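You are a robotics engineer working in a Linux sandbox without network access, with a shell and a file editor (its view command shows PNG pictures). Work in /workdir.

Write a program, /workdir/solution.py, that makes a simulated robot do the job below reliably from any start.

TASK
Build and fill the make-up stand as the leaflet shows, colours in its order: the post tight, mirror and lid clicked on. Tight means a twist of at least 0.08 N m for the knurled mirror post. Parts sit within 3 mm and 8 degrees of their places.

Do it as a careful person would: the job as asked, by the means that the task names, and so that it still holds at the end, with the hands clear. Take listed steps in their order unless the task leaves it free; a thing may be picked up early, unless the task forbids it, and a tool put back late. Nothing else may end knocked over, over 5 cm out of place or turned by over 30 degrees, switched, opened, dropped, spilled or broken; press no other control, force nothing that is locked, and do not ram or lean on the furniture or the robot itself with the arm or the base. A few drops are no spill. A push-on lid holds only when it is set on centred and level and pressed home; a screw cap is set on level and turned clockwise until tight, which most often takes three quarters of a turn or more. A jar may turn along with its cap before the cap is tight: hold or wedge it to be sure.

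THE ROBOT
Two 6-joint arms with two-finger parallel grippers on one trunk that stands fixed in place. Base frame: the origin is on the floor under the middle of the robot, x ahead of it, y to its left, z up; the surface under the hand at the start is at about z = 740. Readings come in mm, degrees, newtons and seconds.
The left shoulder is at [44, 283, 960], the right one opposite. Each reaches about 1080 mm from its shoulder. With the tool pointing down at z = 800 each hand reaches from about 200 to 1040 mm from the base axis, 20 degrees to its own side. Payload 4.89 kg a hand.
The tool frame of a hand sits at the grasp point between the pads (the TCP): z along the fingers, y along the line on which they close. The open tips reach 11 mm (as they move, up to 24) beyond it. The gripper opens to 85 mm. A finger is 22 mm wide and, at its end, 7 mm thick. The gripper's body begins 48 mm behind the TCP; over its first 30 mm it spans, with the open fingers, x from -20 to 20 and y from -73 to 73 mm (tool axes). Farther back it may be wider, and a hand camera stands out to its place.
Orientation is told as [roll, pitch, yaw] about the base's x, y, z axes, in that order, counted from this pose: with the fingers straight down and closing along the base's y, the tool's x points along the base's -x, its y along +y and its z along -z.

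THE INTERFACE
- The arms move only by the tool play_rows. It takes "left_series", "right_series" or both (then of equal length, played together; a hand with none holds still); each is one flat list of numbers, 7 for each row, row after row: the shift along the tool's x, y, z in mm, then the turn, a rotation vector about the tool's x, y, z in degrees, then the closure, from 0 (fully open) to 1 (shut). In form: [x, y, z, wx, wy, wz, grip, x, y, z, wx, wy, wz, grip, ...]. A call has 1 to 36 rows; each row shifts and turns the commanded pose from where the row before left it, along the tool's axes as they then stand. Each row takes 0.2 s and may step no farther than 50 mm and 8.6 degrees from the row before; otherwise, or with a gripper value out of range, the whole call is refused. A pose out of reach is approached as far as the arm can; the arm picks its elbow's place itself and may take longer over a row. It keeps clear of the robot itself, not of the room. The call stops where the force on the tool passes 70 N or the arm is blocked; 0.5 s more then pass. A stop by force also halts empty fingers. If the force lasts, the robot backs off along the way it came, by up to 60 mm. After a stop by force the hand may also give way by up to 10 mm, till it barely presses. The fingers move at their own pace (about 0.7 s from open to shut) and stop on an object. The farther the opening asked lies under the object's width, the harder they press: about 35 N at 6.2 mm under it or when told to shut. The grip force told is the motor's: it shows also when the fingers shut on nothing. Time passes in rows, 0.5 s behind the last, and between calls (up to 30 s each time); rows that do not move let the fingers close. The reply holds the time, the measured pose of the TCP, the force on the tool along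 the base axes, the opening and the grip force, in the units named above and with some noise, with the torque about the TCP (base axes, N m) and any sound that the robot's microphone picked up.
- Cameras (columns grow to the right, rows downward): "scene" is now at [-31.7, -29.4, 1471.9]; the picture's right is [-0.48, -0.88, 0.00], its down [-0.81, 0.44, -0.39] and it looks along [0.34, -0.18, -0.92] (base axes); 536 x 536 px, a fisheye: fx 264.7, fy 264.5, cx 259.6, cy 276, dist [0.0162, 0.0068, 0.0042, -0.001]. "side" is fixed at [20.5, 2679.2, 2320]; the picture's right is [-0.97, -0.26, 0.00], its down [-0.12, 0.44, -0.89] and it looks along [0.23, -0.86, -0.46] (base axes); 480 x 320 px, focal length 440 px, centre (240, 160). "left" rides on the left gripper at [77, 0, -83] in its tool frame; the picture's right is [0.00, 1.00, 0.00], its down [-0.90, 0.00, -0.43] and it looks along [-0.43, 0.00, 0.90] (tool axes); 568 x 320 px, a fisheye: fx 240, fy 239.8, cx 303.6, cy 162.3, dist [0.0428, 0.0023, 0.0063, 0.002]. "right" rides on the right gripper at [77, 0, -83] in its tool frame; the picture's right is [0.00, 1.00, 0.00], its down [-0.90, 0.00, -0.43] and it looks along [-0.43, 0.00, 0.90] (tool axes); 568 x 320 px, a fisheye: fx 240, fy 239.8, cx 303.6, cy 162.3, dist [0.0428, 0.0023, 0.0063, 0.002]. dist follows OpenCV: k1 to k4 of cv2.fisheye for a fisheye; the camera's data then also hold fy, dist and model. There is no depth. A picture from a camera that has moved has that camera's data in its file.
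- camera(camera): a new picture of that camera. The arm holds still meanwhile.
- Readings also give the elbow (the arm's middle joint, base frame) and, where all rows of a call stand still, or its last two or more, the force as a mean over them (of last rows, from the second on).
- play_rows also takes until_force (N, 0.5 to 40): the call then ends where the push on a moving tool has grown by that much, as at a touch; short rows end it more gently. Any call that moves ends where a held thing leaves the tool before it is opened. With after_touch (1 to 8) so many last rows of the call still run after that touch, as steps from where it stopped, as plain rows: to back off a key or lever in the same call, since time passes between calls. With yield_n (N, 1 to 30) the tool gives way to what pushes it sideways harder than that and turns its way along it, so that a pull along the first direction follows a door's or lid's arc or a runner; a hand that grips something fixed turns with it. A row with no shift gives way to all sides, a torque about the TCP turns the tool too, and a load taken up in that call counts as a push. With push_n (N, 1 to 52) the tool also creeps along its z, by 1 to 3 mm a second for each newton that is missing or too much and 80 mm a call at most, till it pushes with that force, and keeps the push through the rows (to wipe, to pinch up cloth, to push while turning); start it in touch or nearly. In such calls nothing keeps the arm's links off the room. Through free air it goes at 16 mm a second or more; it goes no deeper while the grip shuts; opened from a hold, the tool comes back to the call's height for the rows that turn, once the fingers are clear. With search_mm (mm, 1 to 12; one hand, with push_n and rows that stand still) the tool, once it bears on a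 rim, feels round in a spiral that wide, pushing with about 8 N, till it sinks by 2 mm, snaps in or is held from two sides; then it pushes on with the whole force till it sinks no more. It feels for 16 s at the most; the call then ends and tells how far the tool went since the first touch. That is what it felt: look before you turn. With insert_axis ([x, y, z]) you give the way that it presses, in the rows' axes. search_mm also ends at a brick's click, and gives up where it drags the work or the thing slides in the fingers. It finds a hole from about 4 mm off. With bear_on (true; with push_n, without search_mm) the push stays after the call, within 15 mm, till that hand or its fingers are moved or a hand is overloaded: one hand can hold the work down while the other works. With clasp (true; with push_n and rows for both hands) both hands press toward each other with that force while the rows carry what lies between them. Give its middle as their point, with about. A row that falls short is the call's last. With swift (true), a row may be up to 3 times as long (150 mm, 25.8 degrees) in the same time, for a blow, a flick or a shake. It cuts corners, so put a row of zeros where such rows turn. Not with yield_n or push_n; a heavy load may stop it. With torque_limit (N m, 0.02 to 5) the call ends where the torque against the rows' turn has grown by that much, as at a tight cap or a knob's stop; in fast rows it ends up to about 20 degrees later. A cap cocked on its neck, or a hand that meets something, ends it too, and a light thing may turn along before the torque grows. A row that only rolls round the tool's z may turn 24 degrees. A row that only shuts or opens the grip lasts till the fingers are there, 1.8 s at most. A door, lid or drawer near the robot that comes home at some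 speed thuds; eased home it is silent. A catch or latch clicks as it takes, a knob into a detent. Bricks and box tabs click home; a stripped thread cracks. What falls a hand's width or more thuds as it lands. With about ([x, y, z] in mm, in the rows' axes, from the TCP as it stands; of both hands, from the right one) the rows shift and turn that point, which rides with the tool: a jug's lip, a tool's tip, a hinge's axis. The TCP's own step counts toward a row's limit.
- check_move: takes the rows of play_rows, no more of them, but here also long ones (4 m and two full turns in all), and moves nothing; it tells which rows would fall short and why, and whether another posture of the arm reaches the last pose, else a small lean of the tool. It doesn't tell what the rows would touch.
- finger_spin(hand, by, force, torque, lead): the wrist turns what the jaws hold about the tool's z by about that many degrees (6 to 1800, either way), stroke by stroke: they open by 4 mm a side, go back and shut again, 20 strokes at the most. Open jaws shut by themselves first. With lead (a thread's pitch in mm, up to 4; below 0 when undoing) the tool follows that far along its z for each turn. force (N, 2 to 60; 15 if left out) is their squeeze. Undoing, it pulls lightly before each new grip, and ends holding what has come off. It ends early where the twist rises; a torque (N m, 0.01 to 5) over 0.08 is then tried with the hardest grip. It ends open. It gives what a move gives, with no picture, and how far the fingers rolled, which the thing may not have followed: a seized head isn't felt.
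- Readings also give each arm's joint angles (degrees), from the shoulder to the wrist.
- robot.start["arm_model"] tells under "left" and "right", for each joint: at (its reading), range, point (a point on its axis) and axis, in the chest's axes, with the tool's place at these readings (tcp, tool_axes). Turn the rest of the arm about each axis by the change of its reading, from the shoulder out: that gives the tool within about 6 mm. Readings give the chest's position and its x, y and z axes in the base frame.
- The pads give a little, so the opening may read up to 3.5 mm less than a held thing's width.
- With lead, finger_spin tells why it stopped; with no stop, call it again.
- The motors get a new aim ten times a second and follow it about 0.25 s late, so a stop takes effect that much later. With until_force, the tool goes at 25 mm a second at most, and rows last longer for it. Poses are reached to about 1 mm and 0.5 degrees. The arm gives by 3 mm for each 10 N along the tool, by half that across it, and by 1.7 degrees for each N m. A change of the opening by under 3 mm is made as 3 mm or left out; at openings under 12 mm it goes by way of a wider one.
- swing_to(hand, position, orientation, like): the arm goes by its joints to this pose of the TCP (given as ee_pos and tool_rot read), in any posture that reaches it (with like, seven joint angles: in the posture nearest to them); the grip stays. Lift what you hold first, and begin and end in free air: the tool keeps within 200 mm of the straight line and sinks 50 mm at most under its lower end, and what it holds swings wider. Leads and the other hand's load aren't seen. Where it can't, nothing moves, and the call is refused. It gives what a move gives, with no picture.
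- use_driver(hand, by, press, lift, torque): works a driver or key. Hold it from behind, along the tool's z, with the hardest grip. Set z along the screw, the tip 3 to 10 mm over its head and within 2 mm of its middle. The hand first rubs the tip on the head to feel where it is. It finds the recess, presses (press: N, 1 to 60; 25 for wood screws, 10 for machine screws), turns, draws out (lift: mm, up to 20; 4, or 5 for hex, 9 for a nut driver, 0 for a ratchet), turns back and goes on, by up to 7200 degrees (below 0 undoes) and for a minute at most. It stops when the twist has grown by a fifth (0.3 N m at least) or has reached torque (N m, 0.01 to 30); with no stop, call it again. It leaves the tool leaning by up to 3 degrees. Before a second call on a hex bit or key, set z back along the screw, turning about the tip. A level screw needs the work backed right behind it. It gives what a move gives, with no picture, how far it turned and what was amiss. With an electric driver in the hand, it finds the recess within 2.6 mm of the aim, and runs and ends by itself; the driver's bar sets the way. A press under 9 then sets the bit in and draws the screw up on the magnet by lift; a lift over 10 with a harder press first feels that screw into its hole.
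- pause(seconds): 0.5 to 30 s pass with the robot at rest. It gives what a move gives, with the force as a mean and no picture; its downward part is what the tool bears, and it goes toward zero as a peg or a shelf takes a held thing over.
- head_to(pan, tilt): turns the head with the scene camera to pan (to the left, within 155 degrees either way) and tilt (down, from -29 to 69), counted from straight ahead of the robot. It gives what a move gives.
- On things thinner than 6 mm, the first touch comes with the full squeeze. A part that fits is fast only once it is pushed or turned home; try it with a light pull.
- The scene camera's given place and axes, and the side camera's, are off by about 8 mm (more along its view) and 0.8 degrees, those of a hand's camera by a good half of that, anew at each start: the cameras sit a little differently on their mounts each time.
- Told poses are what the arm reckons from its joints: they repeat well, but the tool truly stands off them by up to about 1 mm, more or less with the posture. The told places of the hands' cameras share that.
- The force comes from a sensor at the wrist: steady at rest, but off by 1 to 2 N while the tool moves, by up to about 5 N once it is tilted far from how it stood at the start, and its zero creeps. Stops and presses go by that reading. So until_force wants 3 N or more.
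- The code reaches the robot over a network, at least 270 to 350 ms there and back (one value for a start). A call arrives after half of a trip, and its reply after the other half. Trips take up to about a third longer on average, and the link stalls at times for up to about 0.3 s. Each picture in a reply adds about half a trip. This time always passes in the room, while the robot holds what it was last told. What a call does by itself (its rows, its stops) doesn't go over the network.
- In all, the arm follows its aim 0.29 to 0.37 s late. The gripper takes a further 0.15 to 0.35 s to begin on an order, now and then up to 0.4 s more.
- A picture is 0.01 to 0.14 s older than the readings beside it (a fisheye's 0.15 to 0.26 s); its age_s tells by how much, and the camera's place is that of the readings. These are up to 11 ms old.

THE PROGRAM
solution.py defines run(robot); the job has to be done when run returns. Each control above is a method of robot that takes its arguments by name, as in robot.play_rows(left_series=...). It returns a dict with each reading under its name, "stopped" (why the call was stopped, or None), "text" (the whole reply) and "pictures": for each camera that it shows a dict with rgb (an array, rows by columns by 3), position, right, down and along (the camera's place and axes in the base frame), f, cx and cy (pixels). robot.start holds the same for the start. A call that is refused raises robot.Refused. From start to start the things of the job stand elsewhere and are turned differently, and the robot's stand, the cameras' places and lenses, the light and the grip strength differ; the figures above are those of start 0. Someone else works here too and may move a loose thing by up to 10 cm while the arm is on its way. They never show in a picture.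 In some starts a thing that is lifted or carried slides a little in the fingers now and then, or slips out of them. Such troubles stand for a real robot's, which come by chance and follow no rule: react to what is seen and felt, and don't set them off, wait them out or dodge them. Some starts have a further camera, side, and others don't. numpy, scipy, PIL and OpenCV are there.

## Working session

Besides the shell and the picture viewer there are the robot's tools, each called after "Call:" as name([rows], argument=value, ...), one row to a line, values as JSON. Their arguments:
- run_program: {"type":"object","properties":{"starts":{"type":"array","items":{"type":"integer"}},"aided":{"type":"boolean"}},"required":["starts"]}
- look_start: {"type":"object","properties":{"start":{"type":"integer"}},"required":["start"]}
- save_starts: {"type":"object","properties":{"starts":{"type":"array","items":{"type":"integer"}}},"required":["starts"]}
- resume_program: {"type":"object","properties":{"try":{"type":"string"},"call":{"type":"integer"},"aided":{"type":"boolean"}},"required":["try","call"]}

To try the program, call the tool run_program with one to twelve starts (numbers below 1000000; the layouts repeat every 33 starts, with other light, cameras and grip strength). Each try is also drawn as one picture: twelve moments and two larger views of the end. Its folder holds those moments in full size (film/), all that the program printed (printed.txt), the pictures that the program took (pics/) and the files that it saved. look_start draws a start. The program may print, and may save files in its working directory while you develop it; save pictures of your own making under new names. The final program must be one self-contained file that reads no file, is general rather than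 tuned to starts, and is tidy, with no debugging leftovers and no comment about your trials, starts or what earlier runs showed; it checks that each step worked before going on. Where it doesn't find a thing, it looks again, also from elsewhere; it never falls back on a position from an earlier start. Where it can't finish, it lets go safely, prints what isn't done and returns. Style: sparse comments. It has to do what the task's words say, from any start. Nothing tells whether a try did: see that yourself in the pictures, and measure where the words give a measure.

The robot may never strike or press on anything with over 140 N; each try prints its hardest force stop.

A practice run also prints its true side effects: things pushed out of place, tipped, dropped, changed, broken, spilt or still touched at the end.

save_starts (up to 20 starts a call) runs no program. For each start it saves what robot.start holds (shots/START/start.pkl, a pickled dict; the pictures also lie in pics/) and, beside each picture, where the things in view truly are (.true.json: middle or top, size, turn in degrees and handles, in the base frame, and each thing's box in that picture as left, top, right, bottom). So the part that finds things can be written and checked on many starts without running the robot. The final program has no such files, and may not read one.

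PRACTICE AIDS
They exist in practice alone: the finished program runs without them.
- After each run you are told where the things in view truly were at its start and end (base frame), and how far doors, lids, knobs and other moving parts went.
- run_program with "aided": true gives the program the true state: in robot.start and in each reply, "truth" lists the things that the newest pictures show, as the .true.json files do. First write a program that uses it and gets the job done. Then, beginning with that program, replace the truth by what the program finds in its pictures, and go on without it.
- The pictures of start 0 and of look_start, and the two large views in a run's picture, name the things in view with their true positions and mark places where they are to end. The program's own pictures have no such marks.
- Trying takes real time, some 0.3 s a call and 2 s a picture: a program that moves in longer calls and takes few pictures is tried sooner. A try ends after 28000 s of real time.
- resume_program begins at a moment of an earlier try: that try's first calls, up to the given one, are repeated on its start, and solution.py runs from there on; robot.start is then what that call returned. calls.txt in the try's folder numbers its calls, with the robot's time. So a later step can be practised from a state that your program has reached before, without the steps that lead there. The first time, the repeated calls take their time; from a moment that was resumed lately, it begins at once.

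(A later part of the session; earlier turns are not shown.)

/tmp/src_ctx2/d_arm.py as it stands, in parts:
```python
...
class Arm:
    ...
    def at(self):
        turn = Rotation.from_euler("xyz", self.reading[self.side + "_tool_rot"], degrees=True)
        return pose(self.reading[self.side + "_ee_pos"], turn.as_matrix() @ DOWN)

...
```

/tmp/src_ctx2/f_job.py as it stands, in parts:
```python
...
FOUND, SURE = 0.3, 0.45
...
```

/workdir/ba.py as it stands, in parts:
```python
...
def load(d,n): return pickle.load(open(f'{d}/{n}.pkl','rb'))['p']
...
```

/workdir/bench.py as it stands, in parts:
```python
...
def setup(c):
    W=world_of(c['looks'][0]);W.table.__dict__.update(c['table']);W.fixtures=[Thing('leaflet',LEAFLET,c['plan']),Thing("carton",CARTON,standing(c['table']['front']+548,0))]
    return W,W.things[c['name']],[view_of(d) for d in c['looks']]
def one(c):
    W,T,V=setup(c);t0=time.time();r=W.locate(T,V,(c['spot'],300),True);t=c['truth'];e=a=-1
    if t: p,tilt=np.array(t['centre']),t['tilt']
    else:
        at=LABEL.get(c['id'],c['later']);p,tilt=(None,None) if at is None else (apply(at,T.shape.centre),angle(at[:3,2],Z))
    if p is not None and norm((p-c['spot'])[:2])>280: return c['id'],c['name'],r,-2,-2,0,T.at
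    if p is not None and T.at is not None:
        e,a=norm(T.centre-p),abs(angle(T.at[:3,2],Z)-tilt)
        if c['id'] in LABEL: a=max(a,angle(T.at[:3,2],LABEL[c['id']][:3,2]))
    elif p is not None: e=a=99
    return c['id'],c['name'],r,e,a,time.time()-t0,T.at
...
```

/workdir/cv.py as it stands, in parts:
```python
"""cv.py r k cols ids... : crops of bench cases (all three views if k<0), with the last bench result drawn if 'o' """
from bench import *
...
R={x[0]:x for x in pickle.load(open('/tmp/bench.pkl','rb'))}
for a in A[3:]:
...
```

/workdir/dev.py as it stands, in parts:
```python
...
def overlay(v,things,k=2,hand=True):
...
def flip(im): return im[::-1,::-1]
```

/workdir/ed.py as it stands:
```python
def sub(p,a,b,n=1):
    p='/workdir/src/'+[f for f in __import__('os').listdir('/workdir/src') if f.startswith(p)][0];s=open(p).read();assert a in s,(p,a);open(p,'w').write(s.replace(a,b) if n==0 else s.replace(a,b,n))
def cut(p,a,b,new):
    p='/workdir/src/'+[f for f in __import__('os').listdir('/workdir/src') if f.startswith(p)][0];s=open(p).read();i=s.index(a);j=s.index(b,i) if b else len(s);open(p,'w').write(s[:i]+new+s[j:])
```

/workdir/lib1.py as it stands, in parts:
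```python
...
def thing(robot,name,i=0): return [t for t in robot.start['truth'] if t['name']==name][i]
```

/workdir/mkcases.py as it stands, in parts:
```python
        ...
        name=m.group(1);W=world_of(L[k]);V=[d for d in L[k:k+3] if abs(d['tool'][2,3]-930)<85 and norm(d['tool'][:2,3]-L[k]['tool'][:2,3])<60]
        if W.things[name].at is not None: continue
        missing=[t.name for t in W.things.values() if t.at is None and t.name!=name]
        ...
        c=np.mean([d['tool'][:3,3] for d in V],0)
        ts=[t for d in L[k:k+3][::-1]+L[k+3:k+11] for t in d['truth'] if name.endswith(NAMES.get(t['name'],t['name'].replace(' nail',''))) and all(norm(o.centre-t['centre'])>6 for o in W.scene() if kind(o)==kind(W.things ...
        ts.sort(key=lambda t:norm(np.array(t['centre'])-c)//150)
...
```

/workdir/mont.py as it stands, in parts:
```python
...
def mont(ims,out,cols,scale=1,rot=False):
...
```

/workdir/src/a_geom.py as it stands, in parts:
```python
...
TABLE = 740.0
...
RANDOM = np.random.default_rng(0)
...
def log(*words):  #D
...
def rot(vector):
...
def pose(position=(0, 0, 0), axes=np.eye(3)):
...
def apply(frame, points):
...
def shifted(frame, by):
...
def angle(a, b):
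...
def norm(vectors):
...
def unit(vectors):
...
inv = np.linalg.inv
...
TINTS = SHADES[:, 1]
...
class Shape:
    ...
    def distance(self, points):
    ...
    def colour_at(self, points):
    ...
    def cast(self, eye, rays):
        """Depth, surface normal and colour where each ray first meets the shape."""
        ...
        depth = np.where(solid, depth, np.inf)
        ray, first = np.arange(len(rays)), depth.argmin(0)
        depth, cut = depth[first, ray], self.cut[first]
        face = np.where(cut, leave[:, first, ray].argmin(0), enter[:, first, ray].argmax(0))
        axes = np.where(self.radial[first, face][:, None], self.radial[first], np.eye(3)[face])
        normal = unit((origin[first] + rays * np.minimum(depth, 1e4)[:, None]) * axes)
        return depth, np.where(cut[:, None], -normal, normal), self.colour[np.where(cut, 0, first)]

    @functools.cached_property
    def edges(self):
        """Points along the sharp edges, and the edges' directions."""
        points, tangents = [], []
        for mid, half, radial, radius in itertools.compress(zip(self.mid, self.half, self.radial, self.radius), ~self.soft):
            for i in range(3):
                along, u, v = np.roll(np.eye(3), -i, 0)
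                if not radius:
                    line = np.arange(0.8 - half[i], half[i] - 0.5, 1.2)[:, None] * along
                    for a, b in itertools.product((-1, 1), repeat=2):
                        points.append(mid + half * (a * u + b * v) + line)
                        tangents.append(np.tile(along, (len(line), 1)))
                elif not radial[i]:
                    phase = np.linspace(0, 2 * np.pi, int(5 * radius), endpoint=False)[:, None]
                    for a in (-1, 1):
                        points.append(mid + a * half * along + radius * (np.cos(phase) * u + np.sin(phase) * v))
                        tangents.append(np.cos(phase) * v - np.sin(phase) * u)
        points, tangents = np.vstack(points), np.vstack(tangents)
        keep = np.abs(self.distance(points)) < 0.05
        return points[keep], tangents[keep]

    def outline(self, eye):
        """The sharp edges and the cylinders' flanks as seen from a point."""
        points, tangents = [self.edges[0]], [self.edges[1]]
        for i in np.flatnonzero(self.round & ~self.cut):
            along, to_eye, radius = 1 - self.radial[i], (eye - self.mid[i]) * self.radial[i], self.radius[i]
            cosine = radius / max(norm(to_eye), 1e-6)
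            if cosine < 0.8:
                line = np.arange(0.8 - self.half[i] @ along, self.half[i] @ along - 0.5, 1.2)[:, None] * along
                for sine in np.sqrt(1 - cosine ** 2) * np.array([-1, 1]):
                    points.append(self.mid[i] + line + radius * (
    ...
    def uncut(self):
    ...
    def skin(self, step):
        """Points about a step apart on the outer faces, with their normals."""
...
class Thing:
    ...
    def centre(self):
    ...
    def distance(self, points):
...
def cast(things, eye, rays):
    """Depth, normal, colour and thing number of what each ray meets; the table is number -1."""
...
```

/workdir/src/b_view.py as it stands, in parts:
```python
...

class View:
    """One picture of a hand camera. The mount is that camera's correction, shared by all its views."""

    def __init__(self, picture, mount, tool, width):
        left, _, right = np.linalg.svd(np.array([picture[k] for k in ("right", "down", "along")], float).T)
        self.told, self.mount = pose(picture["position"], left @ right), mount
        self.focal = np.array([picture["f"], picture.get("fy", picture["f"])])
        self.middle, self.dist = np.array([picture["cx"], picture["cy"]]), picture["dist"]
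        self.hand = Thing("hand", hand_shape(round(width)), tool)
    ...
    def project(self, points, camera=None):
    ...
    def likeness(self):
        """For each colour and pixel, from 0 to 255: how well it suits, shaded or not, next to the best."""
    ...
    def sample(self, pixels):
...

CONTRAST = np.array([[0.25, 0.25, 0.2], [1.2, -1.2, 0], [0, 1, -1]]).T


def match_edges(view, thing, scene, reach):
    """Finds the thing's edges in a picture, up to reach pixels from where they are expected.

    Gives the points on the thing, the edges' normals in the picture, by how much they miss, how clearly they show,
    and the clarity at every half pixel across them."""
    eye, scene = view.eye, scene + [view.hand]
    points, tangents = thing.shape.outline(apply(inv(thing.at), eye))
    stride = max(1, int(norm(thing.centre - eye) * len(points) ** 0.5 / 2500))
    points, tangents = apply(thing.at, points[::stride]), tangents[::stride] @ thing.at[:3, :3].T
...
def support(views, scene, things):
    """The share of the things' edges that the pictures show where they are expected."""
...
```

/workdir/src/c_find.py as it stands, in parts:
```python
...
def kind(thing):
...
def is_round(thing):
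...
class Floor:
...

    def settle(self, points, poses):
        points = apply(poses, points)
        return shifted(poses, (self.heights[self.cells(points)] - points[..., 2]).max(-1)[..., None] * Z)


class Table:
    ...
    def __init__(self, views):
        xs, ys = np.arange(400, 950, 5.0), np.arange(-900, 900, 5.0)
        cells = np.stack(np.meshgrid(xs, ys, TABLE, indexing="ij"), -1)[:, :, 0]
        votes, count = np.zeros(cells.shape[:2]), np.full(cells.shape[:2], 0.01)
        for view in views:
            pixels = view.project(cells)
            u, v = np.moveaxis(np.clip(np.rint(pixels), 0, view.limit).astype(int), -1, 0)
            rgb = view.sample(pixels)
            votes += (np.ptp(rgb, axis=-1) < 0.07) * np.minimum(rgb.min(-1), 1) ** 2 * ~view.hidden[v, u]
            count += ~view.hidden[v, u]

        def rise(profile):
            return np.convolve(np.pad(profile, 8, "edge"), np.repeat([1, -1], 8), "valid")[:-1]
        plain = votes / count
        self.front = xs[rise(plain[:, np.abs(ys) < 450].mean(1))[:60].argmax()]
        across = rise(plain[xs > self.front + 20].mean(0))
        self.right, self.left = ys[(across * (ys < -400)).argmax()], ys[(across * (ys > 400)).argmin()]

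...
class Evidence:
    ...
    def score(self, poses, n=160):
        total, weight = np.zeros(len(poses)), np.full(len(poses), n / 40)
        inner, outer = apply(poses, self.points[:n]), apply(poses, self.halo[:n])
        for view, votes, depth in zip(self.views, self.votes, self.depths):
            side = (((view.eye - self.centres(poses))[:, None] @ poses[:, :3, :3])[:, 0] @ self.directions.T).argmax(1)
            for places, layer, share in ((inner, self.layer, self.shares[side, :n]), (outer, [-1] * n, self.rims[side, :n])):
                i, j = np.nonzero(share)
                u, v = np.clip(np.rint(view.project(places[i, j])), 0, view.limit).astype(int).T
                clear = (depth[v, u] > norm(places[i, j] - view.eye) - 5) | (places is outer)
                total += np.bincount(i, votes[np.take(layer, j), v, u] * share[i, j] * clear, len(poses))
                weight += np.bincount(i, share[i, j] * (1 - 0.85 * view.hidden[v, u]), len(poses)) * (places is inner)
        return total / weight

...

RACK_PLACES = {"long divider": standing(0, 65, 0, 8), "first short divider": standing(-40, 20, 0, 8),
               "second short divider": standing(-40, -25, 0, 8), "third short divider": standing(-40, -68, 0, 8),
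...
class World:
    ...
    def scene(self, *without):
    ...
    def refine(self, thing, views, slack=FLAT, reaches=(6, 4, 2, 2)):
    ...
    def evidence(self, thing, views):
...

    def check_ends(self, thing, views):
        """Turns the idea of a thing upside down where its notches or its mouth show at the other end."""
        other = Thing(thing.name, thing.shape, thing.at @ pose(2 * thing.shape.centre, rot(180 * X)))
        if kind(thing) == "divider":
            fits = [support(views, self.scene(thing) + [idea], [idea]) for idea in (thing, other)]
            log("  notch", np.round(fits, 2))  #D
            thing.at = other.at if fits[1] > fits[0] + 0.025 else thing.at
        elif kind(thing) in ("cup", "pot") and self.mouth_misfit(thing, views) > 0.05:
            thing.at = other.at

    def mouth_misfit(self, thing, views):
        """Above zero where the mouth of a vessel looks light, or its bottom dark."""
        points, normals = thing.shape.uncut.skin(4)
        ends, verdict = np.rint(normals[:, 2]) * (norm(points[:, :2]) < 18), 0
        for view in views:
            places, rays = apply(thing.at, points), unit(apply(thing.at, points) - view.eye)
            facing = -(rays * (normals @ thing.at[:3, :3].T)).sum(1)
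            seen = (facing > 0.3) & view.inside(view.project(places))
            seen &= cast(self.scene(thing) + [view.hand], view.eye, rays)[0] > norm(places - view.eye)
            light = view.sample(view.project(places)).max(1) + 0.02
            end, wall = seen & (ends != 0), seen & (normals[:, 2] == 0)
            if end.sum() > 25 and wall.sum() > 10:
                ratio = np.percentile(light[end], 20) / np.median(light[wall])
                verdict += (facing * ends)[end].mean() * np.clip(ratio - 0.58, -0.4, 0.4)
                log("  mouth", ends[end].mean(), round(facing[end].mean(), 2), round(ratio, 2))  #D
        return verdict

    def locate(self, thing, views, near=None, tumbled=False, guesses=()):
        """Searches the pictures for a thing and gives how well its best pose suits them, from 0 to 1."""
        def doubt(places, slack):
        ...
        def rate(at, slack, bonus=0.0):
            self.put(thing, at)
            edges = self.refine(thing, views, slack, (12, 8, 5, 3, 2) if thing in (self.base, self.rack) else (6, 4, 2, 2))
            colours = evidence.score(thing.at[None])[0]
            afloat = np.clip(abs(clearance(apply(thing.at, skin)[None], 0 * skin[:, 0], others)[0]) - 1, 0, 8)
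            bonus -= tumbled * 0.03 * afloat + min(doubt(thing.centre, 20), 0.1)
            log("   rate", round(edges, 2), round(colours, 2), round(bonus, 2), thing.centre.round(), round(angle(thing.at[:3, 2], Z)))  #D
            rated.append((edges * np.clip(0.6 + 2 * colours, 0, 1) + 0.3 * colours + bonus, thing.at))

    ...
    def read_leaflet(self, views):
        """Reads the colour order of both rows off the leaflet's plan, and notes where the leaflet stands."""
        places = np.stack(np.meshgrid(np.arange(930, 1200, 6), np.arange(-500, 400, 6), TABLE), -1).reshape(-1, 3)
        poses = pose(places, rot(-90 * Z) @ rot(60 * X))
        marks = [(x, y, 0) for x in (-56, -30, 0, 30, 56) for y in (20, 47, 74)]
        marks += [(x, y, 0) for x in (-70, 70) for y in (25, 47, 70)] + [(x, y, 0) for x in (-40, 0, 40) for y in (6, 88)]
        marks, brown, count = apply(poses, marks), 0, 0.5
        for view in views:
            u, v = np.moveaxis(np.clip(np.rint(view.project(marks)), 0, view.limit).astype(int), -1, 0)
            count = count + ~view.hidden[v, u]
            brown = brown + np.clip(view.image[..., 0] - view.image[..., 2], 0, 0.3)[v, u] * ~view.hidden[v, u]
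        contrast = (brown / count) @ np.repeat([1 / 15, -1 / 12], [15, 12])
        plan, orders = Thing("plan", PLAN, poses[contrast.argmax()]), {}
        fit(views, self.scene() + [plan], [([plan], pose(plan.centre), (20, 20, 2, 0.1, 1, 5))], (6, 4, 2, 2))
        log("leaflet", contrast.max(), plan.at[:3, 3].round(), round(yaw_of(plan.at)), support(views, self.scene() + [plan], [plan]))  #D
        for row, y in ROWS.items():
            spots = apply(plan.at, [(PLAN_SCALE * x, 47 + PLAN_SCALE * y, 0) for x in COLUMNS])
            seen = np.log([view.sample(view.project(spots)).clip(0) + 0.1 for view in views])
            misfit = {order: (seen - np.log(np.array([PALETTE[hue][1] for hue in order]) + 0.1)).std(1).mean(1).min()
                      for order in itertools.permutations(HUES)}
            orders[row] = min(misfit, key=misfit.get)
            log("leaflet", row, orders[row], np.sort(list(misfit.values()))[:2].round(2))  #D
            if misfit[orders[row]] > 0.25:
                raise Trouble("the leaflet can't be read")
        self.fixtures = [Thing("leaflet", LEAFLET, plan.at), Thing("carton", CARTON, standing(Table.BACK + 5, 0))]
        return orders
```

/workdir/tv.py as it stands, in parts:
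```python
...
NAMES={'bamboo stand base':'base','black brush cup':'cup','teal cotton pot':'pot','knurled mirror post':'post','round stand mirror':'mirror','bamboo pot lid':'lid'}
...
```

```bash
cd /workdir && python - <<'E'
s=open('mkcases.py').read()
a=s.index("        ts=[t for d in");b=s.index("        later=")
s=s[:a]+"""        ts=[t for t in V[-1]['truth'] if name.endswith(NAMES.get(t['name'],t['name'].replace(' nail','')))]
        ts.sort(key=lambda t:-min([norm(o.centre-t['centre']) for o in W.scene() if kind(o)==kind(W.things[name])],default=0))
        if 'short' in name and len(ts)<3: ts=[]
"""+s[b:]
s=s.replace("        if W.things[name].at is not None: continue","        if W.things[name].at is not None or not V: continue")
open('mkcases.py','w').write(s)
E
python mkcases.py 013 014 015 019; python - <<'E'
from bench import *
R={r[0]:r for r in pickle.load(open('/tmp/bench.pkl','rb'))}
out=[]
for c in C:
    r=R[c['id']];W,T,V=setup(c);T.at=r[-1];t=c['truth']
    if T.at is None: out.append(c['id']+' none');continue
    if t: e,a=norm(T.centre-t['centre']),abs(angle(T.at[:3,2],Z)-t['tilt'])
    elif c['later'] is not None: e,a=norm(T.centre-apply(c['later'],T.shape.centre)),-1
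    else: e=a=-1
    if e>5 or a>14 or r[2]<SURE or e<0: out.append('%s %s %.2f e%.0f a%.0f'%(c['id'][2:],c['name'],r[2],e,a))
print(len(out),'; '.join(out))
E
```

```text
113 Counter({'divider': 28, 'polish': 26, 'lipstick': 24, 'pot': 9, 'post': 8, 'mirror': 7, 'cup': 6, 'lid': 5}) [('019_100:174', 'mirror'), ('019_101:39', 'first short divider'), ('019_103:88', 'mirror'), ('019_108:44', 'mirror')]
23 4_35:40 first short divider 0.54 e21 a73; 9_100:24 first short divider 0.54 e3 a177; 9_100:174 mirror 0.68 e-1 a-1; 9_101:28 first short divider 1.11 e316 a-1; 9_101:39 first short divider 1.09 e-1 a-1; 9_101:110 mirror 0.13 e131 a-1; 9_101:183 pot 0.73 e2 a34; 9_101:190 pot 0.73 e2 a32; 9_103:15 long divider 0.79 e12 a33; 9_103:88 mirror 0.29 e-1 a-1; 9_104:15 long divider 0.29 e20 a78; 9_104:48 first short divider 0.64 e6 a4; 9_106:27 first short divider 0.67 e323 a17; 9_106:154 second short divider 0.54 e39 a10; 9_106:289 cup 0.83 e2 a59; 9_106:298 pot 0.67 e2 a177; 9_107:15 long divider 0.47 e15 a54; 9_107:155 mirror 0.28 e282 a-1; 9_107:197 red polish 0.53 e33 a13; 9_108:15 long divider 0.45 e16 a90; 9_108:44 mirror 0.22 e-1 a-1; 9_109:68 post 0.42 e1 a2; 019_109:99 none
```

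```bash
cd /workdir && python - <<'E'
from ed import *
sub('b_','''    @functools.cached_property
    def hidden(self):''','''    @functools.cached_property
    def lines(self):
        """For each of eight headings and each pixel, from 0 to 1: how clearly a sharp edge runs through it."""
        image = cv2.GaussianBlur(np.sqrt(self.image + 0.02) @ CONTRAST, (0, 0), 0.8)
        slope, lines = cv2.Sobel(image, -1, 1, 0) + 1j * cv2.Sobel(image, -1, 0, 1), []
        for normal in np.exp(1j * np.pi / 8 * np.arange(8)):
            def moved(values, by):
                return cv2.warpAffine(values, np.array([[1, 0, by.real], [0, 1, by.imag]]), self.raw.shape[1::-1])
            turned = (slope / normal).astype(np.complex64)
            across = norm(sum(moved(turned.real.copy(), 1j * k * normal) for k in (-3, -1.5, 0, 1.5, 3))) / 5
            ridge = across - 0.7 * np.minimum(moved(across, 2.5 * normal), moved(across, -2.5 * normal))
            lines.append(np.clip((ridge - 1.2 * norm(turned.imag)) / RIDGE, 0, 1) * ~self.hidden)
        return np.array(lines, np.float32)

    def cells(self, points):
        return np.moveaxis(np.clip(np.rint(self.project(points)), 0, self.limit).astype(int), -1, 0)

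    def headings(self, points, tangents):
        along = self.project(points + tangents) - self.project(points)
        return np.rint(np.arctan2(-along[..., 0], along[..., 1]) * 8 / np.pi).astype(int) % 8

    @functools.cached_property
    def hidden(self):''')
sub('b_','class View:','''CONTRAST, RIDGE = np.array([[0.25, 0.25, 0.2], [1.2, -1.2, 0], [0, 1, -1]]).T, 0.07


class View:''')
sub('b_','''CONTRAST = np.array([[0.25, 0.25, 0.2], [1.2, -1.2, 0], [0, 1, -1]]).T


def match''','def match')
sub('c_','''            u, v = np.moveaxis(np.clip(np.rint(pixels), 0, view.limit).astype(int), -1, 0)
            rgb = view.sample(pixels)''','''            (u, v), rgb = view.cells(cells), view.sample(view.project(cells))''')
sub('c_','''            pixels = view.project(cells)
''','')
sub('c_','np.clip(np.rint(view.project(places[i, j])), 0, view.limit).astype(int).T','view.cells(places[i, j])')
sub('c_','np.moveaxis(np.clip(np.rint(view.project(marks)), 0, view.limit).astype(int), -1, 0)','view.cells(marks)')
E
cat > lv.py <<'E'
from bench import *
ims=[]
for a in sys.argv[1:]:
    c=next(c for c in C if c['id'].endswith(a));W,T,V=setup(c);v=V[1];t=time.time();L=v.lines;print(time.time()-t)
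    h=(L.argmax(0)*22).astype(np.uint8);im=cv2.cvtColor(np.dstack([h,0*h+200,(L.max(0)*255).astype(np.uint8)]),cv2.COLOR_HSV2RGB)
    ims+=[flip(np.clip(v.image*175,0,255).astype(np.uint8)),flip(im)]
mont(ims,'/tmp/m.png',2)
E
python lv.py 106:27 107:15 103:88
```

```text
0.17408347129821777
0.1559896469116211
0.1486654281616211
```

View /tmp/m.png

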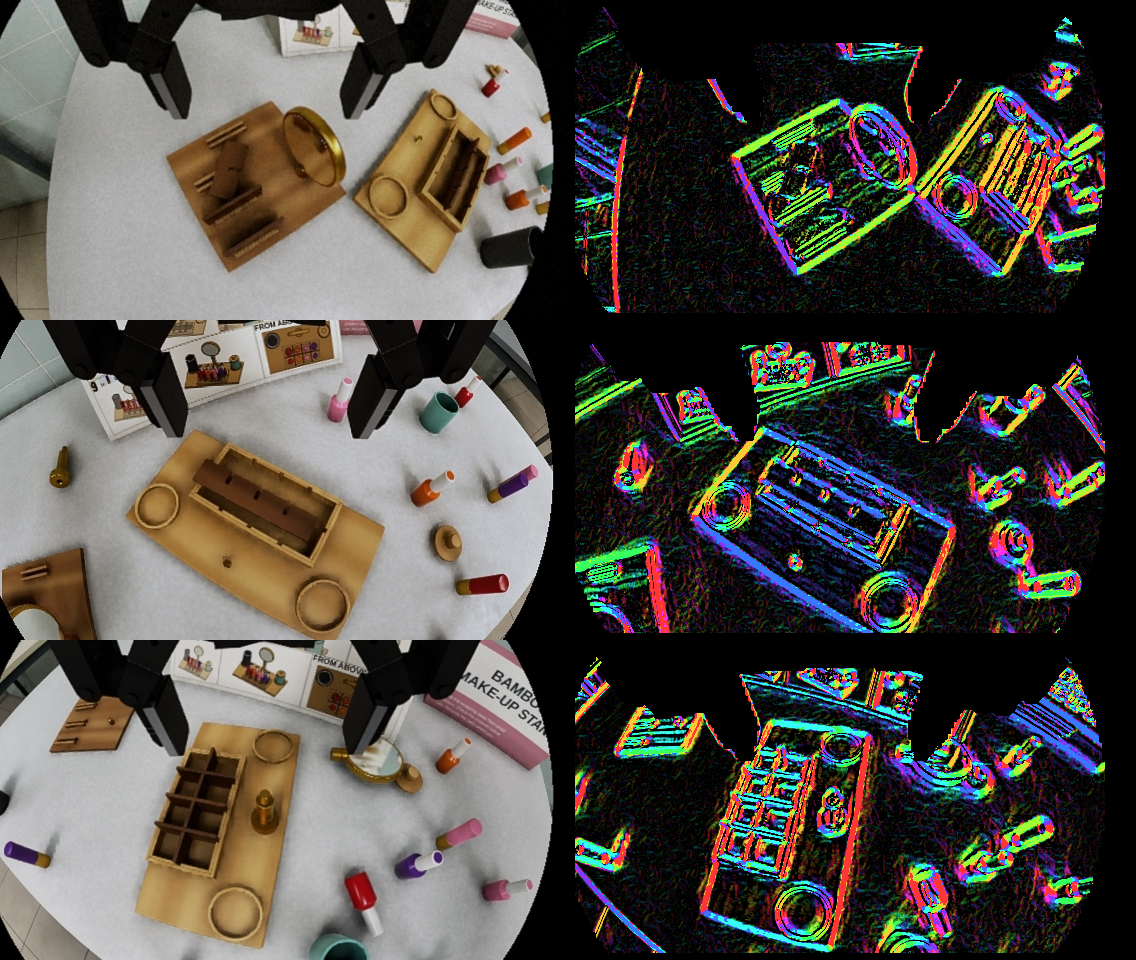

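```bash
cd /workdir && python - <<'E'
from ed import *
sub('b_','''            lines.append(np.clip((ridge - 1.2 * norm(turned.imag)) / RIDGE, 0, 1) * ~self.hidden)''',
'''            crest = across >= np.maximum(moved(across, normal), moved(across, -normal))
            lines.append(np.clip((ridge - 1.2 * norm(turned.imag)) / RIDGE, 0, 1) * (crest & ~self.hidden))''')
sub('b_','[0, 1, -1]]).T, 0.07','[0, 1, -1]]).T, 0.1')
cut('c_','@functools.cache\ndef probes','RACK_PLACES =','''DIRECTIONS = unit(RANDOM.normal(size=(300, 3)))


@functools.cache
def probes(shape):
    """Points on a shape and points just clear of it, and for each viewing direction how much each one tells."""
    points, normals = shape.uncut.skin(1.5)
    inner, outer = RANDOM.choice(len(points), (2, 160))
    halo, shares, rims = points[outer] + (3 + shape.size / 15) * normals[outer], [], []
    for direction in DIRECTIONS:
        eye = shape.centre + 300 * direction
        depths = [shape.uncut.cast(eye, unit(spots - eye))[0] for spots in (points[inner], halo, (halo + points[outer]) / 2)]
        shares.append(np.maximum(normals[inner] @ direction, 0) * (depths[0] > norm(points[inner] - eye) - 1))
        rim = np.isinf(depths[1:]).all(0)
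        rims.append(rim * shares[-1].sum() / (rim.sum() + 5))
    return points[inner], halo, np.array(shares), np.array(rims)


@functools.cache
def contours(shape):
    """For each viewing direction, points on the shape's contour and the contour's directions."""
    contours = []
    for direction in DIRECTIONS:
        eye = shape.centre + 300 * direction
        points, tangents = shape.uncut.outline(eye)
        across = np.cross(tangents, unit(points - eye))
        a, b = (np.isinf(shape.uncut.cast(eye, unit(points + s * unit(across) - eye))[0]) for s in (-0.7, 0.7))
        weights = np.cumsum((a != b) * norm(across))
        chosen = np.searchsorted(weights, weights[-1] * ((0.5 + np.arange(48) * 0.618) % 1))
        contours.append((points[chosen], tangents[chosen]))
    return np.array(contours)


class Evidence:
    """Judges poses of a shape by where the pictures show colours and edges that the known things don't account for."""

    def __init__(self, shape, views, others):
        self.shape, self.views, self.others = shape, views, others
        self.points, self.halo, self.shares, self.rims = probes(shape)
        self.colours, self.layer = np.unique(shape.colour_at(self.points), return_inverse=True)
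        self.strong = TINTS[self.colours].min(1) < 0.7
        self.votes, self.depths = zip(*map(self.weigh, views))

    def weigh(self, view):
        """Per colour, how each pixel speaks for it, from -1 to 1; and how far off the known things are."""
        grid = view.grid(3)
        depth, _, colour, _ = cast(self.others, view.eye, view.rays(grid.reshape(-1, 2)))
        depth, colour = (cv2.resize(a.reshape(grid.shape[:2]).astype(np.float32), None, fx=3, fy=3, interpolation=0)[
            :view.limit[1] + 1, :view.limit[0] + 1] for a in (depth, colour))
        known = np.max([cv2.dilate((colour == c).astype(np.uint8), np.ones((5, 5))) * view.likeness[int(c)]
                        for c in np.unique(colour)], 0)
        votes = np.clip((view.likeness[self.colours] - np.maximum(known, 135).astype(np.float32)) / 120, -1, 1) * ~view.hidden
        return np.concatenate([votes, -np.maximum(votes[self.strong].max(0), 0)[None]]), cv2.dilate(depth, np.ones((3, 3)))

    @functools.cached_property
    def lines(self):
        """Per picture and heading, how near each pixel is to an edge that belongs to no known thing."""
        maps = []
        for view, depth in zip(self.views, self.depths):
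            known = np.zeros_like(view.lines)
            for other in self.others:
                points, tangents = other.shape.outline(apply(inv(other.at), view.eye))
                points, headings = apply(other.at, points), view.headings(apply(other.at, points), tangents @ other.at[:3, :3].T)
                u, v = view.cells(points)
                seen = depth[v, u] > norm(points - view.eye) - 3
                known[(headings[seen] + [[-1], [0], [1]]) % 8, v[seen], u[seen]] = 1
            fresh = [np.minimum(lines, 1 - 0.7 * cv2.dilate(old, np.ones((3, 3)))) for lines, old in zip(view.lines, known)]
            maps.append(np.array([np.max([share * cv2.dilate(lines, cv2.getStructuringElement(cv2.MORPH_ELLIPSE, (n, n)))
                                          for n, share in ((1, 1), (3, 0.9), (5, 0.65), (9, 0.35))], 0) for lines in fresh]))
        return maps

    def centres(self, poses):
        return apply(poses, self.shape.centre[None])[:, 0]

    def sides(self, view, poses):
        return (((view.eye - self.centres(poses))[:, None] @ poses[:, :3, :3])[:, 0] @ DIRECTIONS.T).argmax(1)

    def score(self, poses, n=160):
        total, weight = np.zeros(len(poses)), np.full(len(poses), n / 40)
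        inner, outer = apply(poses, self.points[:n]), apply(poses, self.halo[:n])
        for view, votes, depth in zip(self.views, self.votes, self.depths):
            side = self.sides(view, poses)
            for places, layer, share in ((inner, self.layer, self.shares[side, :n]), (outer, [-1] * n, self.rims[side, :n])):
                i, j = np.nonzero(share)
                u, v = view.cells(places[i, j])
                clear = (depth[v, u] > norm(places[i, j] - view.eye) - 5) | (places is outer)
                total += np.bincount(i, votes[np.take(layer, j), v, u] * share[i, j] * clear, len(poses))
                weight += np.bincount(i, share[i, j] * (1 - 0.85 * view.hidden[v, u]), len(poses)) * (places is inner)
        return total / weight

    def contour_score(self, poses, n=48):
        total, weight = 0, n / 8
        for view, lines, depth in zip(self.views, self.lines, self.depths):
            points, tangents = np.moveaxis(contours(self.shape)[self.sides(view, poses), :, :n], 1, 0)
            points, headings = apply(poses, points), view.headings(apply(poses, points), tangents @ np.swapaxes(poses[:, :3, :3], 1, 2))
            u, v = view.cells(points)
            clear = (depth[v, u] > norm(points - view.eye) - 5) & ~view.hidden[v, u]
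            total, weight = total + ((lines[headings, v, u] - 0.25) * clear).sum(1), weight + (0.3 + 0.7 * clear).sum(1)
        return total / weight

    def distinct(self, poses, scores, count):
        found = []
        for i in np.argsort(-scores)[:300]:
            spread = apply(poses[i], self.points)
            if len(found) < count and all(self.shape.uncut.distance(apply(inv(at), spread)).max() > 4 for _, at in found):
                found.append((scores[i], poses[i]))
        return found


def search(evidence, floor, tilts, doubt, tumbled):
    """Likely poses of a thing that rests on the floor; one that has tumbled may also lean, or sink into a gap."""
    shape, seeds = evidence.shape, []
    feet = shape.uncut.skin(shape.size / 7)[0]

    def score(poses, n=160):
        return evidence.score(poses, n) + 1.5 * evidence.contour_score(poses, 3 * n // 10) - doubt(evidence.centres(poses), 10)

    def leaders(poses, scores, number):
        order = np.argsort(-scores)[:4 * number]
        centres = evidence.centres(poses[order])
        rivals = np.tril(norm(centres[:, None] - centres) < shape.size, -1).sum(1)
        return order[np.argsort(0.35 * rivals / number - scores[order])[:number]]

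    def sometimes(*size):
        return tumbled * RANDOM.integers(0, 2, size)

    for view, votes in zip(evidence.views, evidence.votes):
        c, v, u = np.nonzero([cv2.blur(vote, (3, 3)) > 0.25 for vote in votes[:-1]])
        rays = view.rays(np.c_[u, v])
        spots = view.eye + rays * ((TABLE + 20 - view.eye[2]) / np.minimum(rays[:, 2], -1e-3))[:, None]
        keep = (doubt(spots, 40) < 1) & evidence.strong[c]
        if not keep.any():
            continue
        _, cell, crowd = np.unique(spots[keep, :2] // (2 * shape.size), axis=0, return_inverse=True, return_counts=True)
        chance = np.minimum(crowd, 100)[cell] / crowd[cell] * np.exp(-25 * doubt(spots[keep], 40))
        count = (SEEDS if tumbled else 2400) // len(evidence.views)
        pick = RANDOM.choice(np.flatnonzero(keep), count, p=chance / chance.sum())
        anchors = evidence.points[(RANDOM.random((count, len(evidence.layer))) * (evidence.layer == c[pick, None])).argmax(1)]
        axes = rot(RANDOM.uniform(0, 360, (count, 1)) * Z) @ rot(RANDOM.choice(tilts, (count, 1)) * X)
        axes = axes @ rot(RANDOM.normal(0, 1, (count, 3)) * RANDOM.choice((0, 15, 50), (count, 3)) * sometimes(count, 1))
        poses, offsets = pose((0, 0, 0), axes), (axes @ anchors[..., None])[..., 0]
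        sink = RANDOM.uniform(0, 17, count) * sometimes(count)
        for _ in range(2 + tumbled):
            height = floor.settle(feet, poses, sink)[:, 2, 3] + offsets[:, 2]
            poses = pose(view.eye + rays[pick] * ((height - view.eye[2]) / rays[pick, 2])[:, None] - offsets, axes)
        seeds.append(floor.settle(feet, poses, sink))
    if not seeds:
        return []
    poses = np.concatenate(seeds)
    poses = poses[leaders(poses, score(poses, 40), min(len(poses) // 12, 750))]
    scores = score(poses)
    for size, keep in zip(np.geomspace(1, 0.15, 14), np.geomspace(40, 6, 14).astype(int) * (1 + 5 * tumbled)):
        best = leaders(poses, scores, keep)
        poses, scores = poses[best], scores[best]
        tries, count = np.repeat(poses, 6, 0), 6 * len(poses)
        axes = rot(RANDOM.normal(0, 18 * size, (count, 3)) * (0.6 * sometimes(count, 1) * (X + Y) + Z)) @ tries[:, :3, :3]
        moves = RANDOM.normal(0, size * (4 + shape.size / 12), (count, 3))
        tries = pose(evidence.centres(tries) + moves - axes @ shape.centre, axes)
        tries = floor.settle(feet, tries, np.clip((floor.settle(feet, tries) - tries)[:, 2, 3], 0, 17) * sometimes(count))
        gains = score(tries).reshape(-1, 6)
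        better = gains.max(1) > scores
        poses[better] = tries.reshape(-1, 6, 4, 4)[np.arange(len(poses)), gains.argmax(1)][better]
        scores = np.maximum(scores, gains.max(1))
    return evidence.distinct(poses, scores, 4 + 4 * tumbled)


SEEDS = 15000
''')
sub('c_','''    def settle(self, points, poses):
        points = apply(poses, points)
        return shifted(poses, (self.heights[self.cells(points)] - points[..., 2]).max(-1)[..., None] * Z)''','''    def settle(self, points, poses, sink=0):
        points = apply(poses, points)
        lift = np.maximum((self.heights[self.cells(points)] - points[..., 2]).max(-1) - sink, TABLE - points[..., 2].min(-1))
        return shifted(poses, lift[..., None] * Z)''')
sub('c_','''            colours = evidence.score(thing.at[None])[0]
''','''            colours, contour = evidence.score(thing.at[None])[0], evidence.contour_score(thing.at[None])[0]
''')
sub('c_','round(colours, 2), round(bonus, 2)','round(colours, 2), round(contour, 2), round(bonus, 2)')
E
sed -i 's/^    if t: p,tilt=np.array/    if t and c["id"] not in LABEL: p,tilt=np.array/; s/a=max(a,angle/a=0*max(a,angle/' bench.py
export OMP_NUM_THREADS=1; python bench.py v 106:27 107:15 104:15 108:44
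```

```text
   rate 0.45 -0.3 0.12 -0.02 [850. 270. 753.] 86
   rate 0.49 -0.3 0.15 -0.04 [852. 272. 753.] 95
   rate 0.48 -0.33 0.17 -0.02 [849. 269. 753.] 92
   rate 0.41 -0.35 0.15 0.08 [849. 268. 756.] 90
   rate 0.44 -0.29 0.14 -0.01 [851. 271. 753.] 86
   rate 0.39 -0.31 0.14 0.08 [850. 269. 756.] 90
  notch [0.39 0.4 ]
locate long divider -0.01 (array([850., 269., 756.]), 90)
   rate 0.53 0.39 0.29 -0.08 [767. -58. 778.] 130
   rate 0.54 0.31 0.37 -0.07 [759. -31. 787.] 139
   rate 0.52 0.37 0.22 -0.09 [777. -78. 775.] 16
   rate 0.52 0.3 0.3 -0.08 [768. -60. 777.] 24
   rate 0.48 0.23 0.21 -0.15 [766. -48. 783.] 25
   rate 0.62 0.36 0.22 -0.09 [783. -80. 783.] 51
   rate 0.45 0.25 0.33 -0.08 [771. -55. 785.] 32
  notch [0.62 0.57]
locate first short divider 0.64 (array([783., -80., 783.]), 51)
   rate 0.61 0.45 0.51 0.0 [876.  83. 764.] 90
   rate 0.61 0.44 0.51 0.0 [876.  83. 764.] 90
   rate 0.73 0.43 0.51 0.0 [876.  83. 765.] 89
   rate 0.61 0.44 0.51 0.0 [876.  83. 764.] 90
   rate 0.61 0.47 0.5 0.0 [876.  83. 765.] 90
   rate 0.61 0.44 0.51 0.0 [876.  83. 765.] 92
   rate 0.73 0.3 0.52 0.0 [876.  83. 765.] 90
   rate 0.61 0.48 0.5 0.0 [876.  83. 765.] 90
  notch [0.73 0.61]
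locate long divider 0.86 (array([876.,  83., 765.]), 89)
   rate 0.15 0.56 0.05 -0.22 [563. 130. 780.] 41
   rate 0.13 0.56 0.04 -0.06 [559. 130. 753.] 96
   rate 0.14 0.51 0.02 0.02 [556. 130. 752.] 87
   rate 0.15 0.5 0.05 -0.26 [569. 148. 752.] 78
   rate 0.14 0.43 0.03 0.03 [571. 146. 752.] 87
   rate 0.1 0.52 0.01 -0.05 [569. 141. 770.] 65
   rate 0.16 0.45 0.03 -0.1 [561. 144. 762.] 76
   rate 0.09 0.52 0.05 -0.18 [566. 143. 766.] 87
   rate 0.15 0.47 0.06 -0.06 [560. 132. 771.] 65
   rate 0.15 0.34 0.05 -0.06 [561. 140. 762.] 107
locate mirror 0.31 (array([556., 130., 752.]), 87)
4 cases 3 bad; mean time 4.5 lowest good [0.86]
9_104:15 long -0.01 e76 a0; 9_106:27 first short 0.64 e349 a39; 9_107:15 long 0.86 e0 a1; 9_108:44 mirror 0.31 e-1 a-1
```

```bash
cd /workdir && cat > lv.py <<'E'
from bench import *
ims=[]
for a in sys.argv[1:]:
    c=next(c for c in C if c['id'].endswith(a.split('/')[0]));W,T,V=setup(c);k=int((a+'/1').split('/')[1]);v=V[k];E=W.evidence(T,V)
    im=np.dstack([np.clip(E.votes[k][:-1][E.strong].max(0),0,1)*255,E.lines[k].max(0)*150,0*v.hidden+40*v.hidden]).astype(np.uint8)
    ims+=[flip(overlay(v,W.scene(),1,False)),flip(im)]
mont(ims,'/tmp/m.png',2)
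E
python lv.py 106:27 104:15 108:44 101:110
```

```text
(no output)
```

View /tmp/m.png

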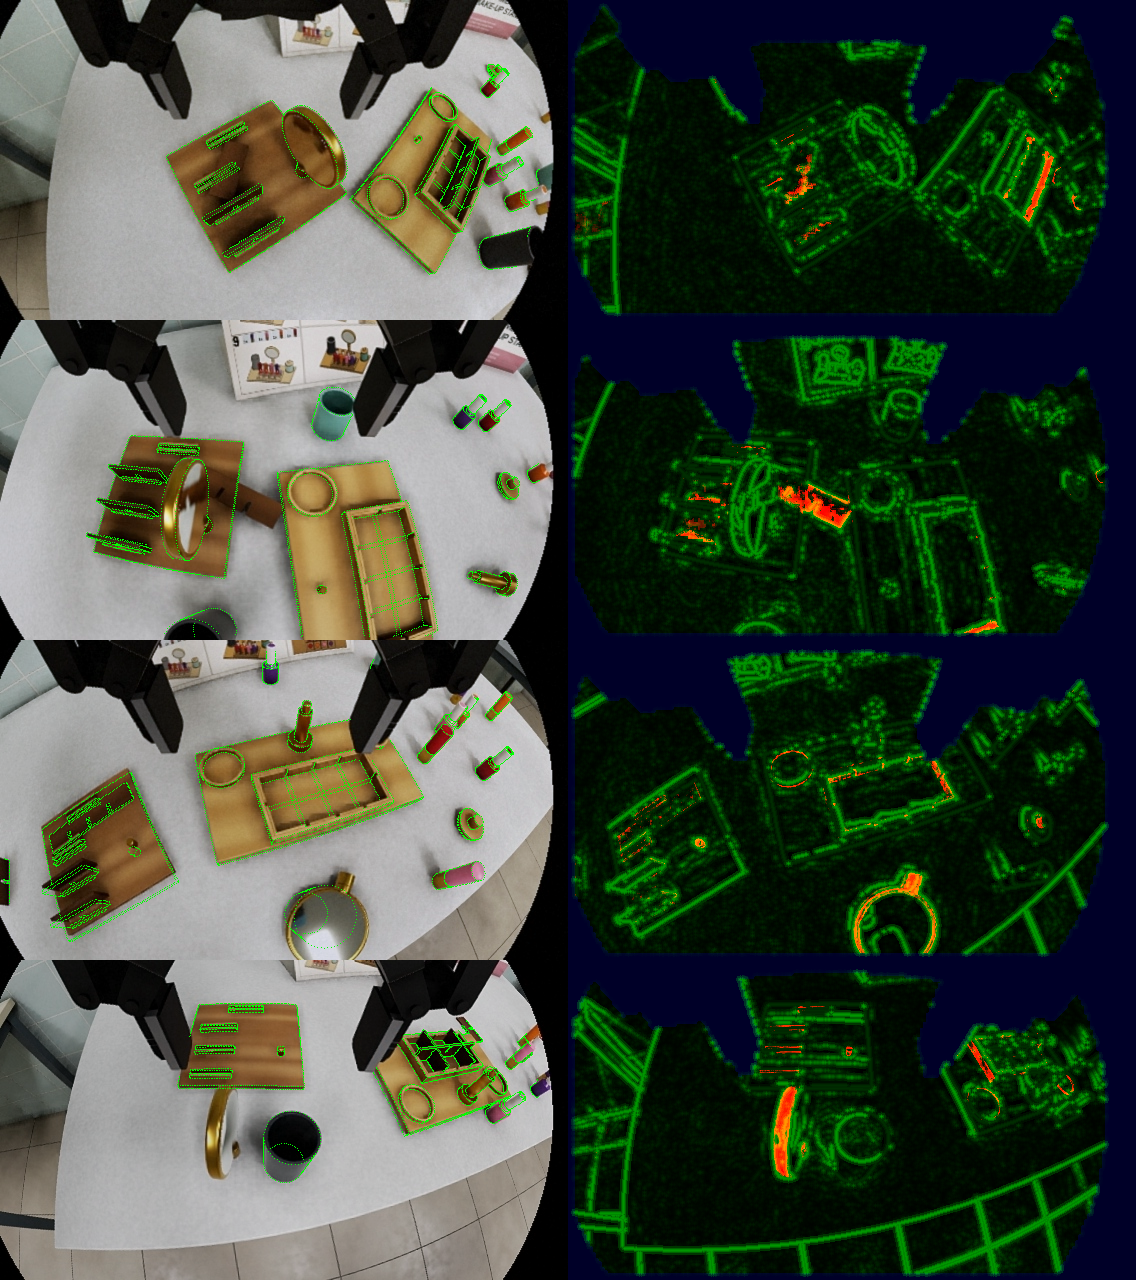

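```bash
cd /workdir && python - <<'E'
from ed import *
sub('c_','sink = RANDOM.uniform(0, 17, count) * sometimes(count)','sink = RANDOM.uniform(0, 17, count) * RANDOM.choice((1, 30), count) * sometimes(count)')
sub('c_','np.clip((floor.settle(feet, tries) - tries)[:, 2, 3], 0, 17) * sometimes(count)','(floor.settle(feet, tries) - tries)[:, 2, 3].clip(0) * sometimes(count)')
sub('c_','edges * np.clip(0.6 + 2 * colours, 0, 1) + 0.3 * colours + bonus','0.6 * edges * np.clip(0.6 + 2 * colours, 0, 1) + 0.3 * colours + 0.7 * contour + bonus')
E
export OMP_NUM_THREADS=1; time python bench.py
```

```text
113 cases 9 bad; mean time 4.4 lowest good [0.49 0.5  0.55 0.56 0.59 0.6 ]
9_100:24 first short 0.42 e3 a178; 9_101:28 first short 1.22 e316 a32; 9_101:183 pot 0.92 e2 a34; 9_101:190 pot 0.96 e2 a31; 9_101:197 pot 0.34 e8 a8; 9_102:58 pot 0.52 e8 a4; 9_103:189 pot 0.61 e7 a4; 9_106:27 first short 0.61 e314 a51; 9_106:154 second short 0.53 e46 a82
real	4m14.508s
user	7m44.527s
sys	0m30.787s
```

```bash
cd /workdir && python cv.py o 42 1 5 100:24 101:28 101:183 101:190 101:197 102:58 103:189 100:174 101:39 103:88 108:44 101:110 107:155 109:99 104:15 | cut -c1-80 | tr '\n' ';'
```

```text
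100:24 first short divider [922. 406. 761.] (-83.0, 0);101:28 first short divider [872.  79. 751.] None;101:183 pot [779. 145. 769.] (51.0, 107);101:190 pot [782. 146. 769.] (43.0, 106);101:197 pot [695. 190. 760.] (62.0, 0);102:58 pot [1057. -204.  761.] (67.0, 0);103:189 pot [ 701. -245.  761.] (-68.0, 0);100:174 mirror [809. 180. 752.] None;101:39 first short divider [ 892. -178.  742.] None;103:88 mirror [ 960. -211.  751.] None;108:44 mirror [646. 108. 748.] None;101:110 mirror [724. 338. 793.] None;107:155 mirror [762. 450. 800.] None;109:99 pot [ 346. -486.   24.] (-161.0, 90);104:15 long divider [896. 329. 752.] (-128.0, 90);
```

View /tmp/m.png

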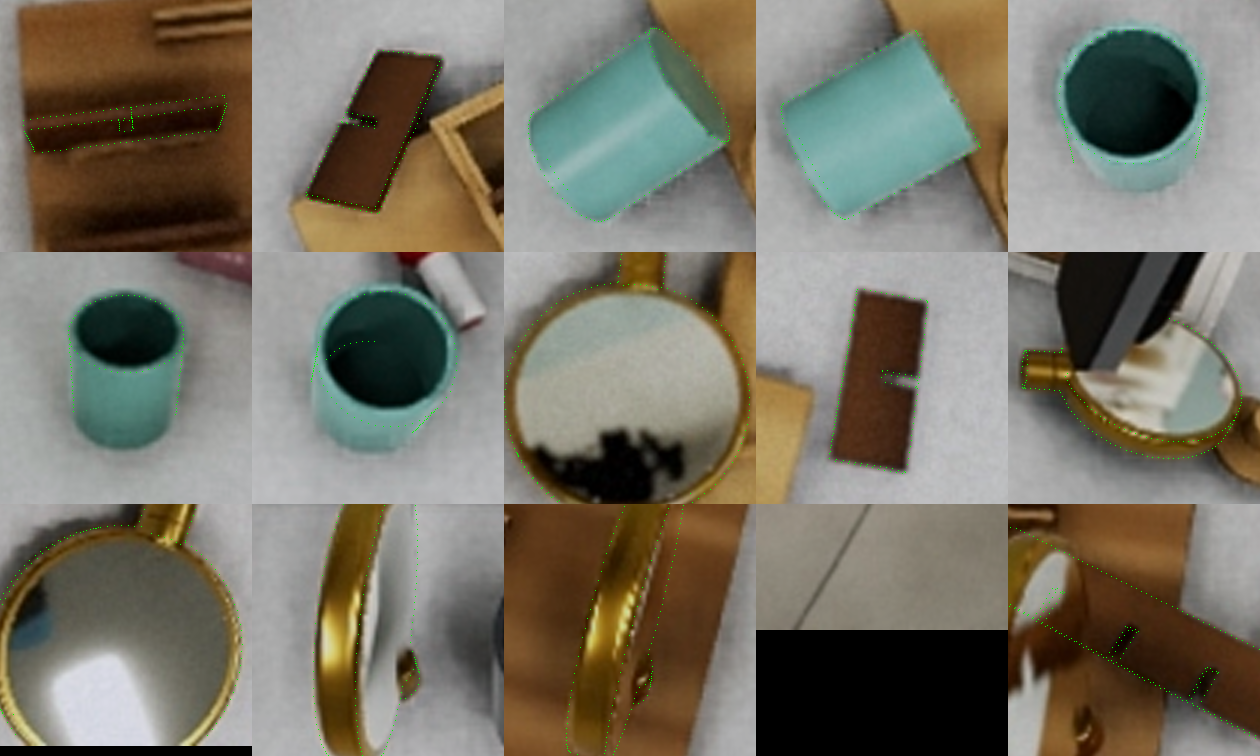

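```bash
cd /workdir && python - <<'E'
from ed import *
cut('c_','    def check_ends','    def mouth_misfit','''    def check_ends(self, thing, views):
        """Turns the idea of a thing upside down where its notches or its mouth show at the other end, and tells if so."""
        other, wrong = Thing(thing.name, thing.shape, thing.at @ pose(2 * thing.shape.centre, rot(180 * X))), False
        if kind(thing) == "divider":
            fits = [support(views, self.scene(thing) + [idea], [idea]) for idea in (thing, other)]
            log("  notch", np.round(fits, 2))  #D
            wrong = fits[1] > fits[0] + 0.025
        elif kind(thing) in ("cup", "pot"):
            wrong = self.mouth_misfit(thing, views) > 0.05
        thing.at = other.at if wrong else thing.at
        return wrong

''')
sub('c_','''            edges = self.refine(thing, views, slack, (12, 8, 5, 3, 2) if thing in (self.base, self.rack) else (6, 4, 2, 2))
''','''            if tumbled and is_round(thing):
                self.check_ends(thing, views)
            edges = self.refine(thing, views, slack, (12, 8, 5, 3, 2) if thing in (self.base, self.rack) else (5, 3, 2, 2))
''')
E
export OMP_NUM_THREADS=1; python bench.py pot cup; python bench.py v 101:183 | grep -v rate | tail -8;  python - <<'E'
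from bench import *
c=next(c for c in C if c['id'].endswith('106:27'));W,T,V=setup(c)
G=[pose(np.array((885,253,758))-a@T.shape.centre,a) for a in [rot(y*Z)@rot(t*X)@rot(r*Z) for y in (-28,152) for t in (90,) for r in (0,)]+[rot(y*Z)@rot(p*Y)@rot(90*X) for y in (-28,152) for p in (-8,8)]]
W.locate(T,V,(np.array((885,253,758)),40),True,G)
E
```

```text
15 cases 4 bad; mean time 4.8 lowest good [0.54 0.68 0.76 0.76 0.78 0.79]
9_101:183 pot 0.93 e2 a34; 9_101:190 pot 0.95 e2 a31; 9_101:197 pot 0.48 e8 a5; 9_106:289 cup 0.97 e2 a59
  mouth 1.0 0.6 0.47
  mouth -1.0 0.43 0.47
  mouth -1.0 0.38 0.45
  mouth 1.0 0.63 0.45
locate pot 0.93 (array([779., 145., 769.]), 73)
1 cases 1 bad; mean time 5.5 lowest good []
9_101:183 pot 0.93 e2 a34
   rate 0.21 0.13 0.08 0.0 [881. 242. 767.] 177
   rate 0.18 0.22 -0.01 0.08 [880. 241. 763.] 180
   rate 0.21 0.12 0.04 -0.0 [874. 245. 768.] 172
   rate 0.18 0.15 -0.01 0.08 [874. 245. 769.] 180
   rate 0.25 0.27 0.02 -0.08 [875. 243. 752.] 171
   rate 0.23 0.07 0.02 -0.01 [880. 239. 767.] 170
   rate 0.2 0.13 0.02 0.08 [880. 240. 769.] 180
   rate 0.23 0.17 0.0 -0.09 [873. 246. 760.] 175
   rate 0.22 0.23 0.06 -0.05 [875. 246. 765.] 171
   rate 0.2 0.2 0.04 0.08 [874. 246. 763.] 180
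   rate 0.26 0.26 0.05 -0.22 [877. 244. 752.] 164
   rate 0.18 0.12 -0.0 -0.09 [879. 241. 764.] 162
   rate 0.57 -0.3 0.37 0.07 [884. 254. 758.] 90
   rate 0.65 -0.47 0.35 0.07 [884. 254. 758.] 90
   rate 0.49 -0.33 0.34 0.09 [884. 254. 759.] 90
   rate 0.51 -0.32 0.37 0.09 [884. 254. 758.] 90
   rate 0.59 -0.5 0.34 0.09 [884. 254. 758.] 90
   rate 0.57 -0.5 0.34 0.09 [884. 254. 759.] 90
  notch [0.2  0.19]
locate first short divider 0.29 (array([874., 246., 763.]), 180)
```

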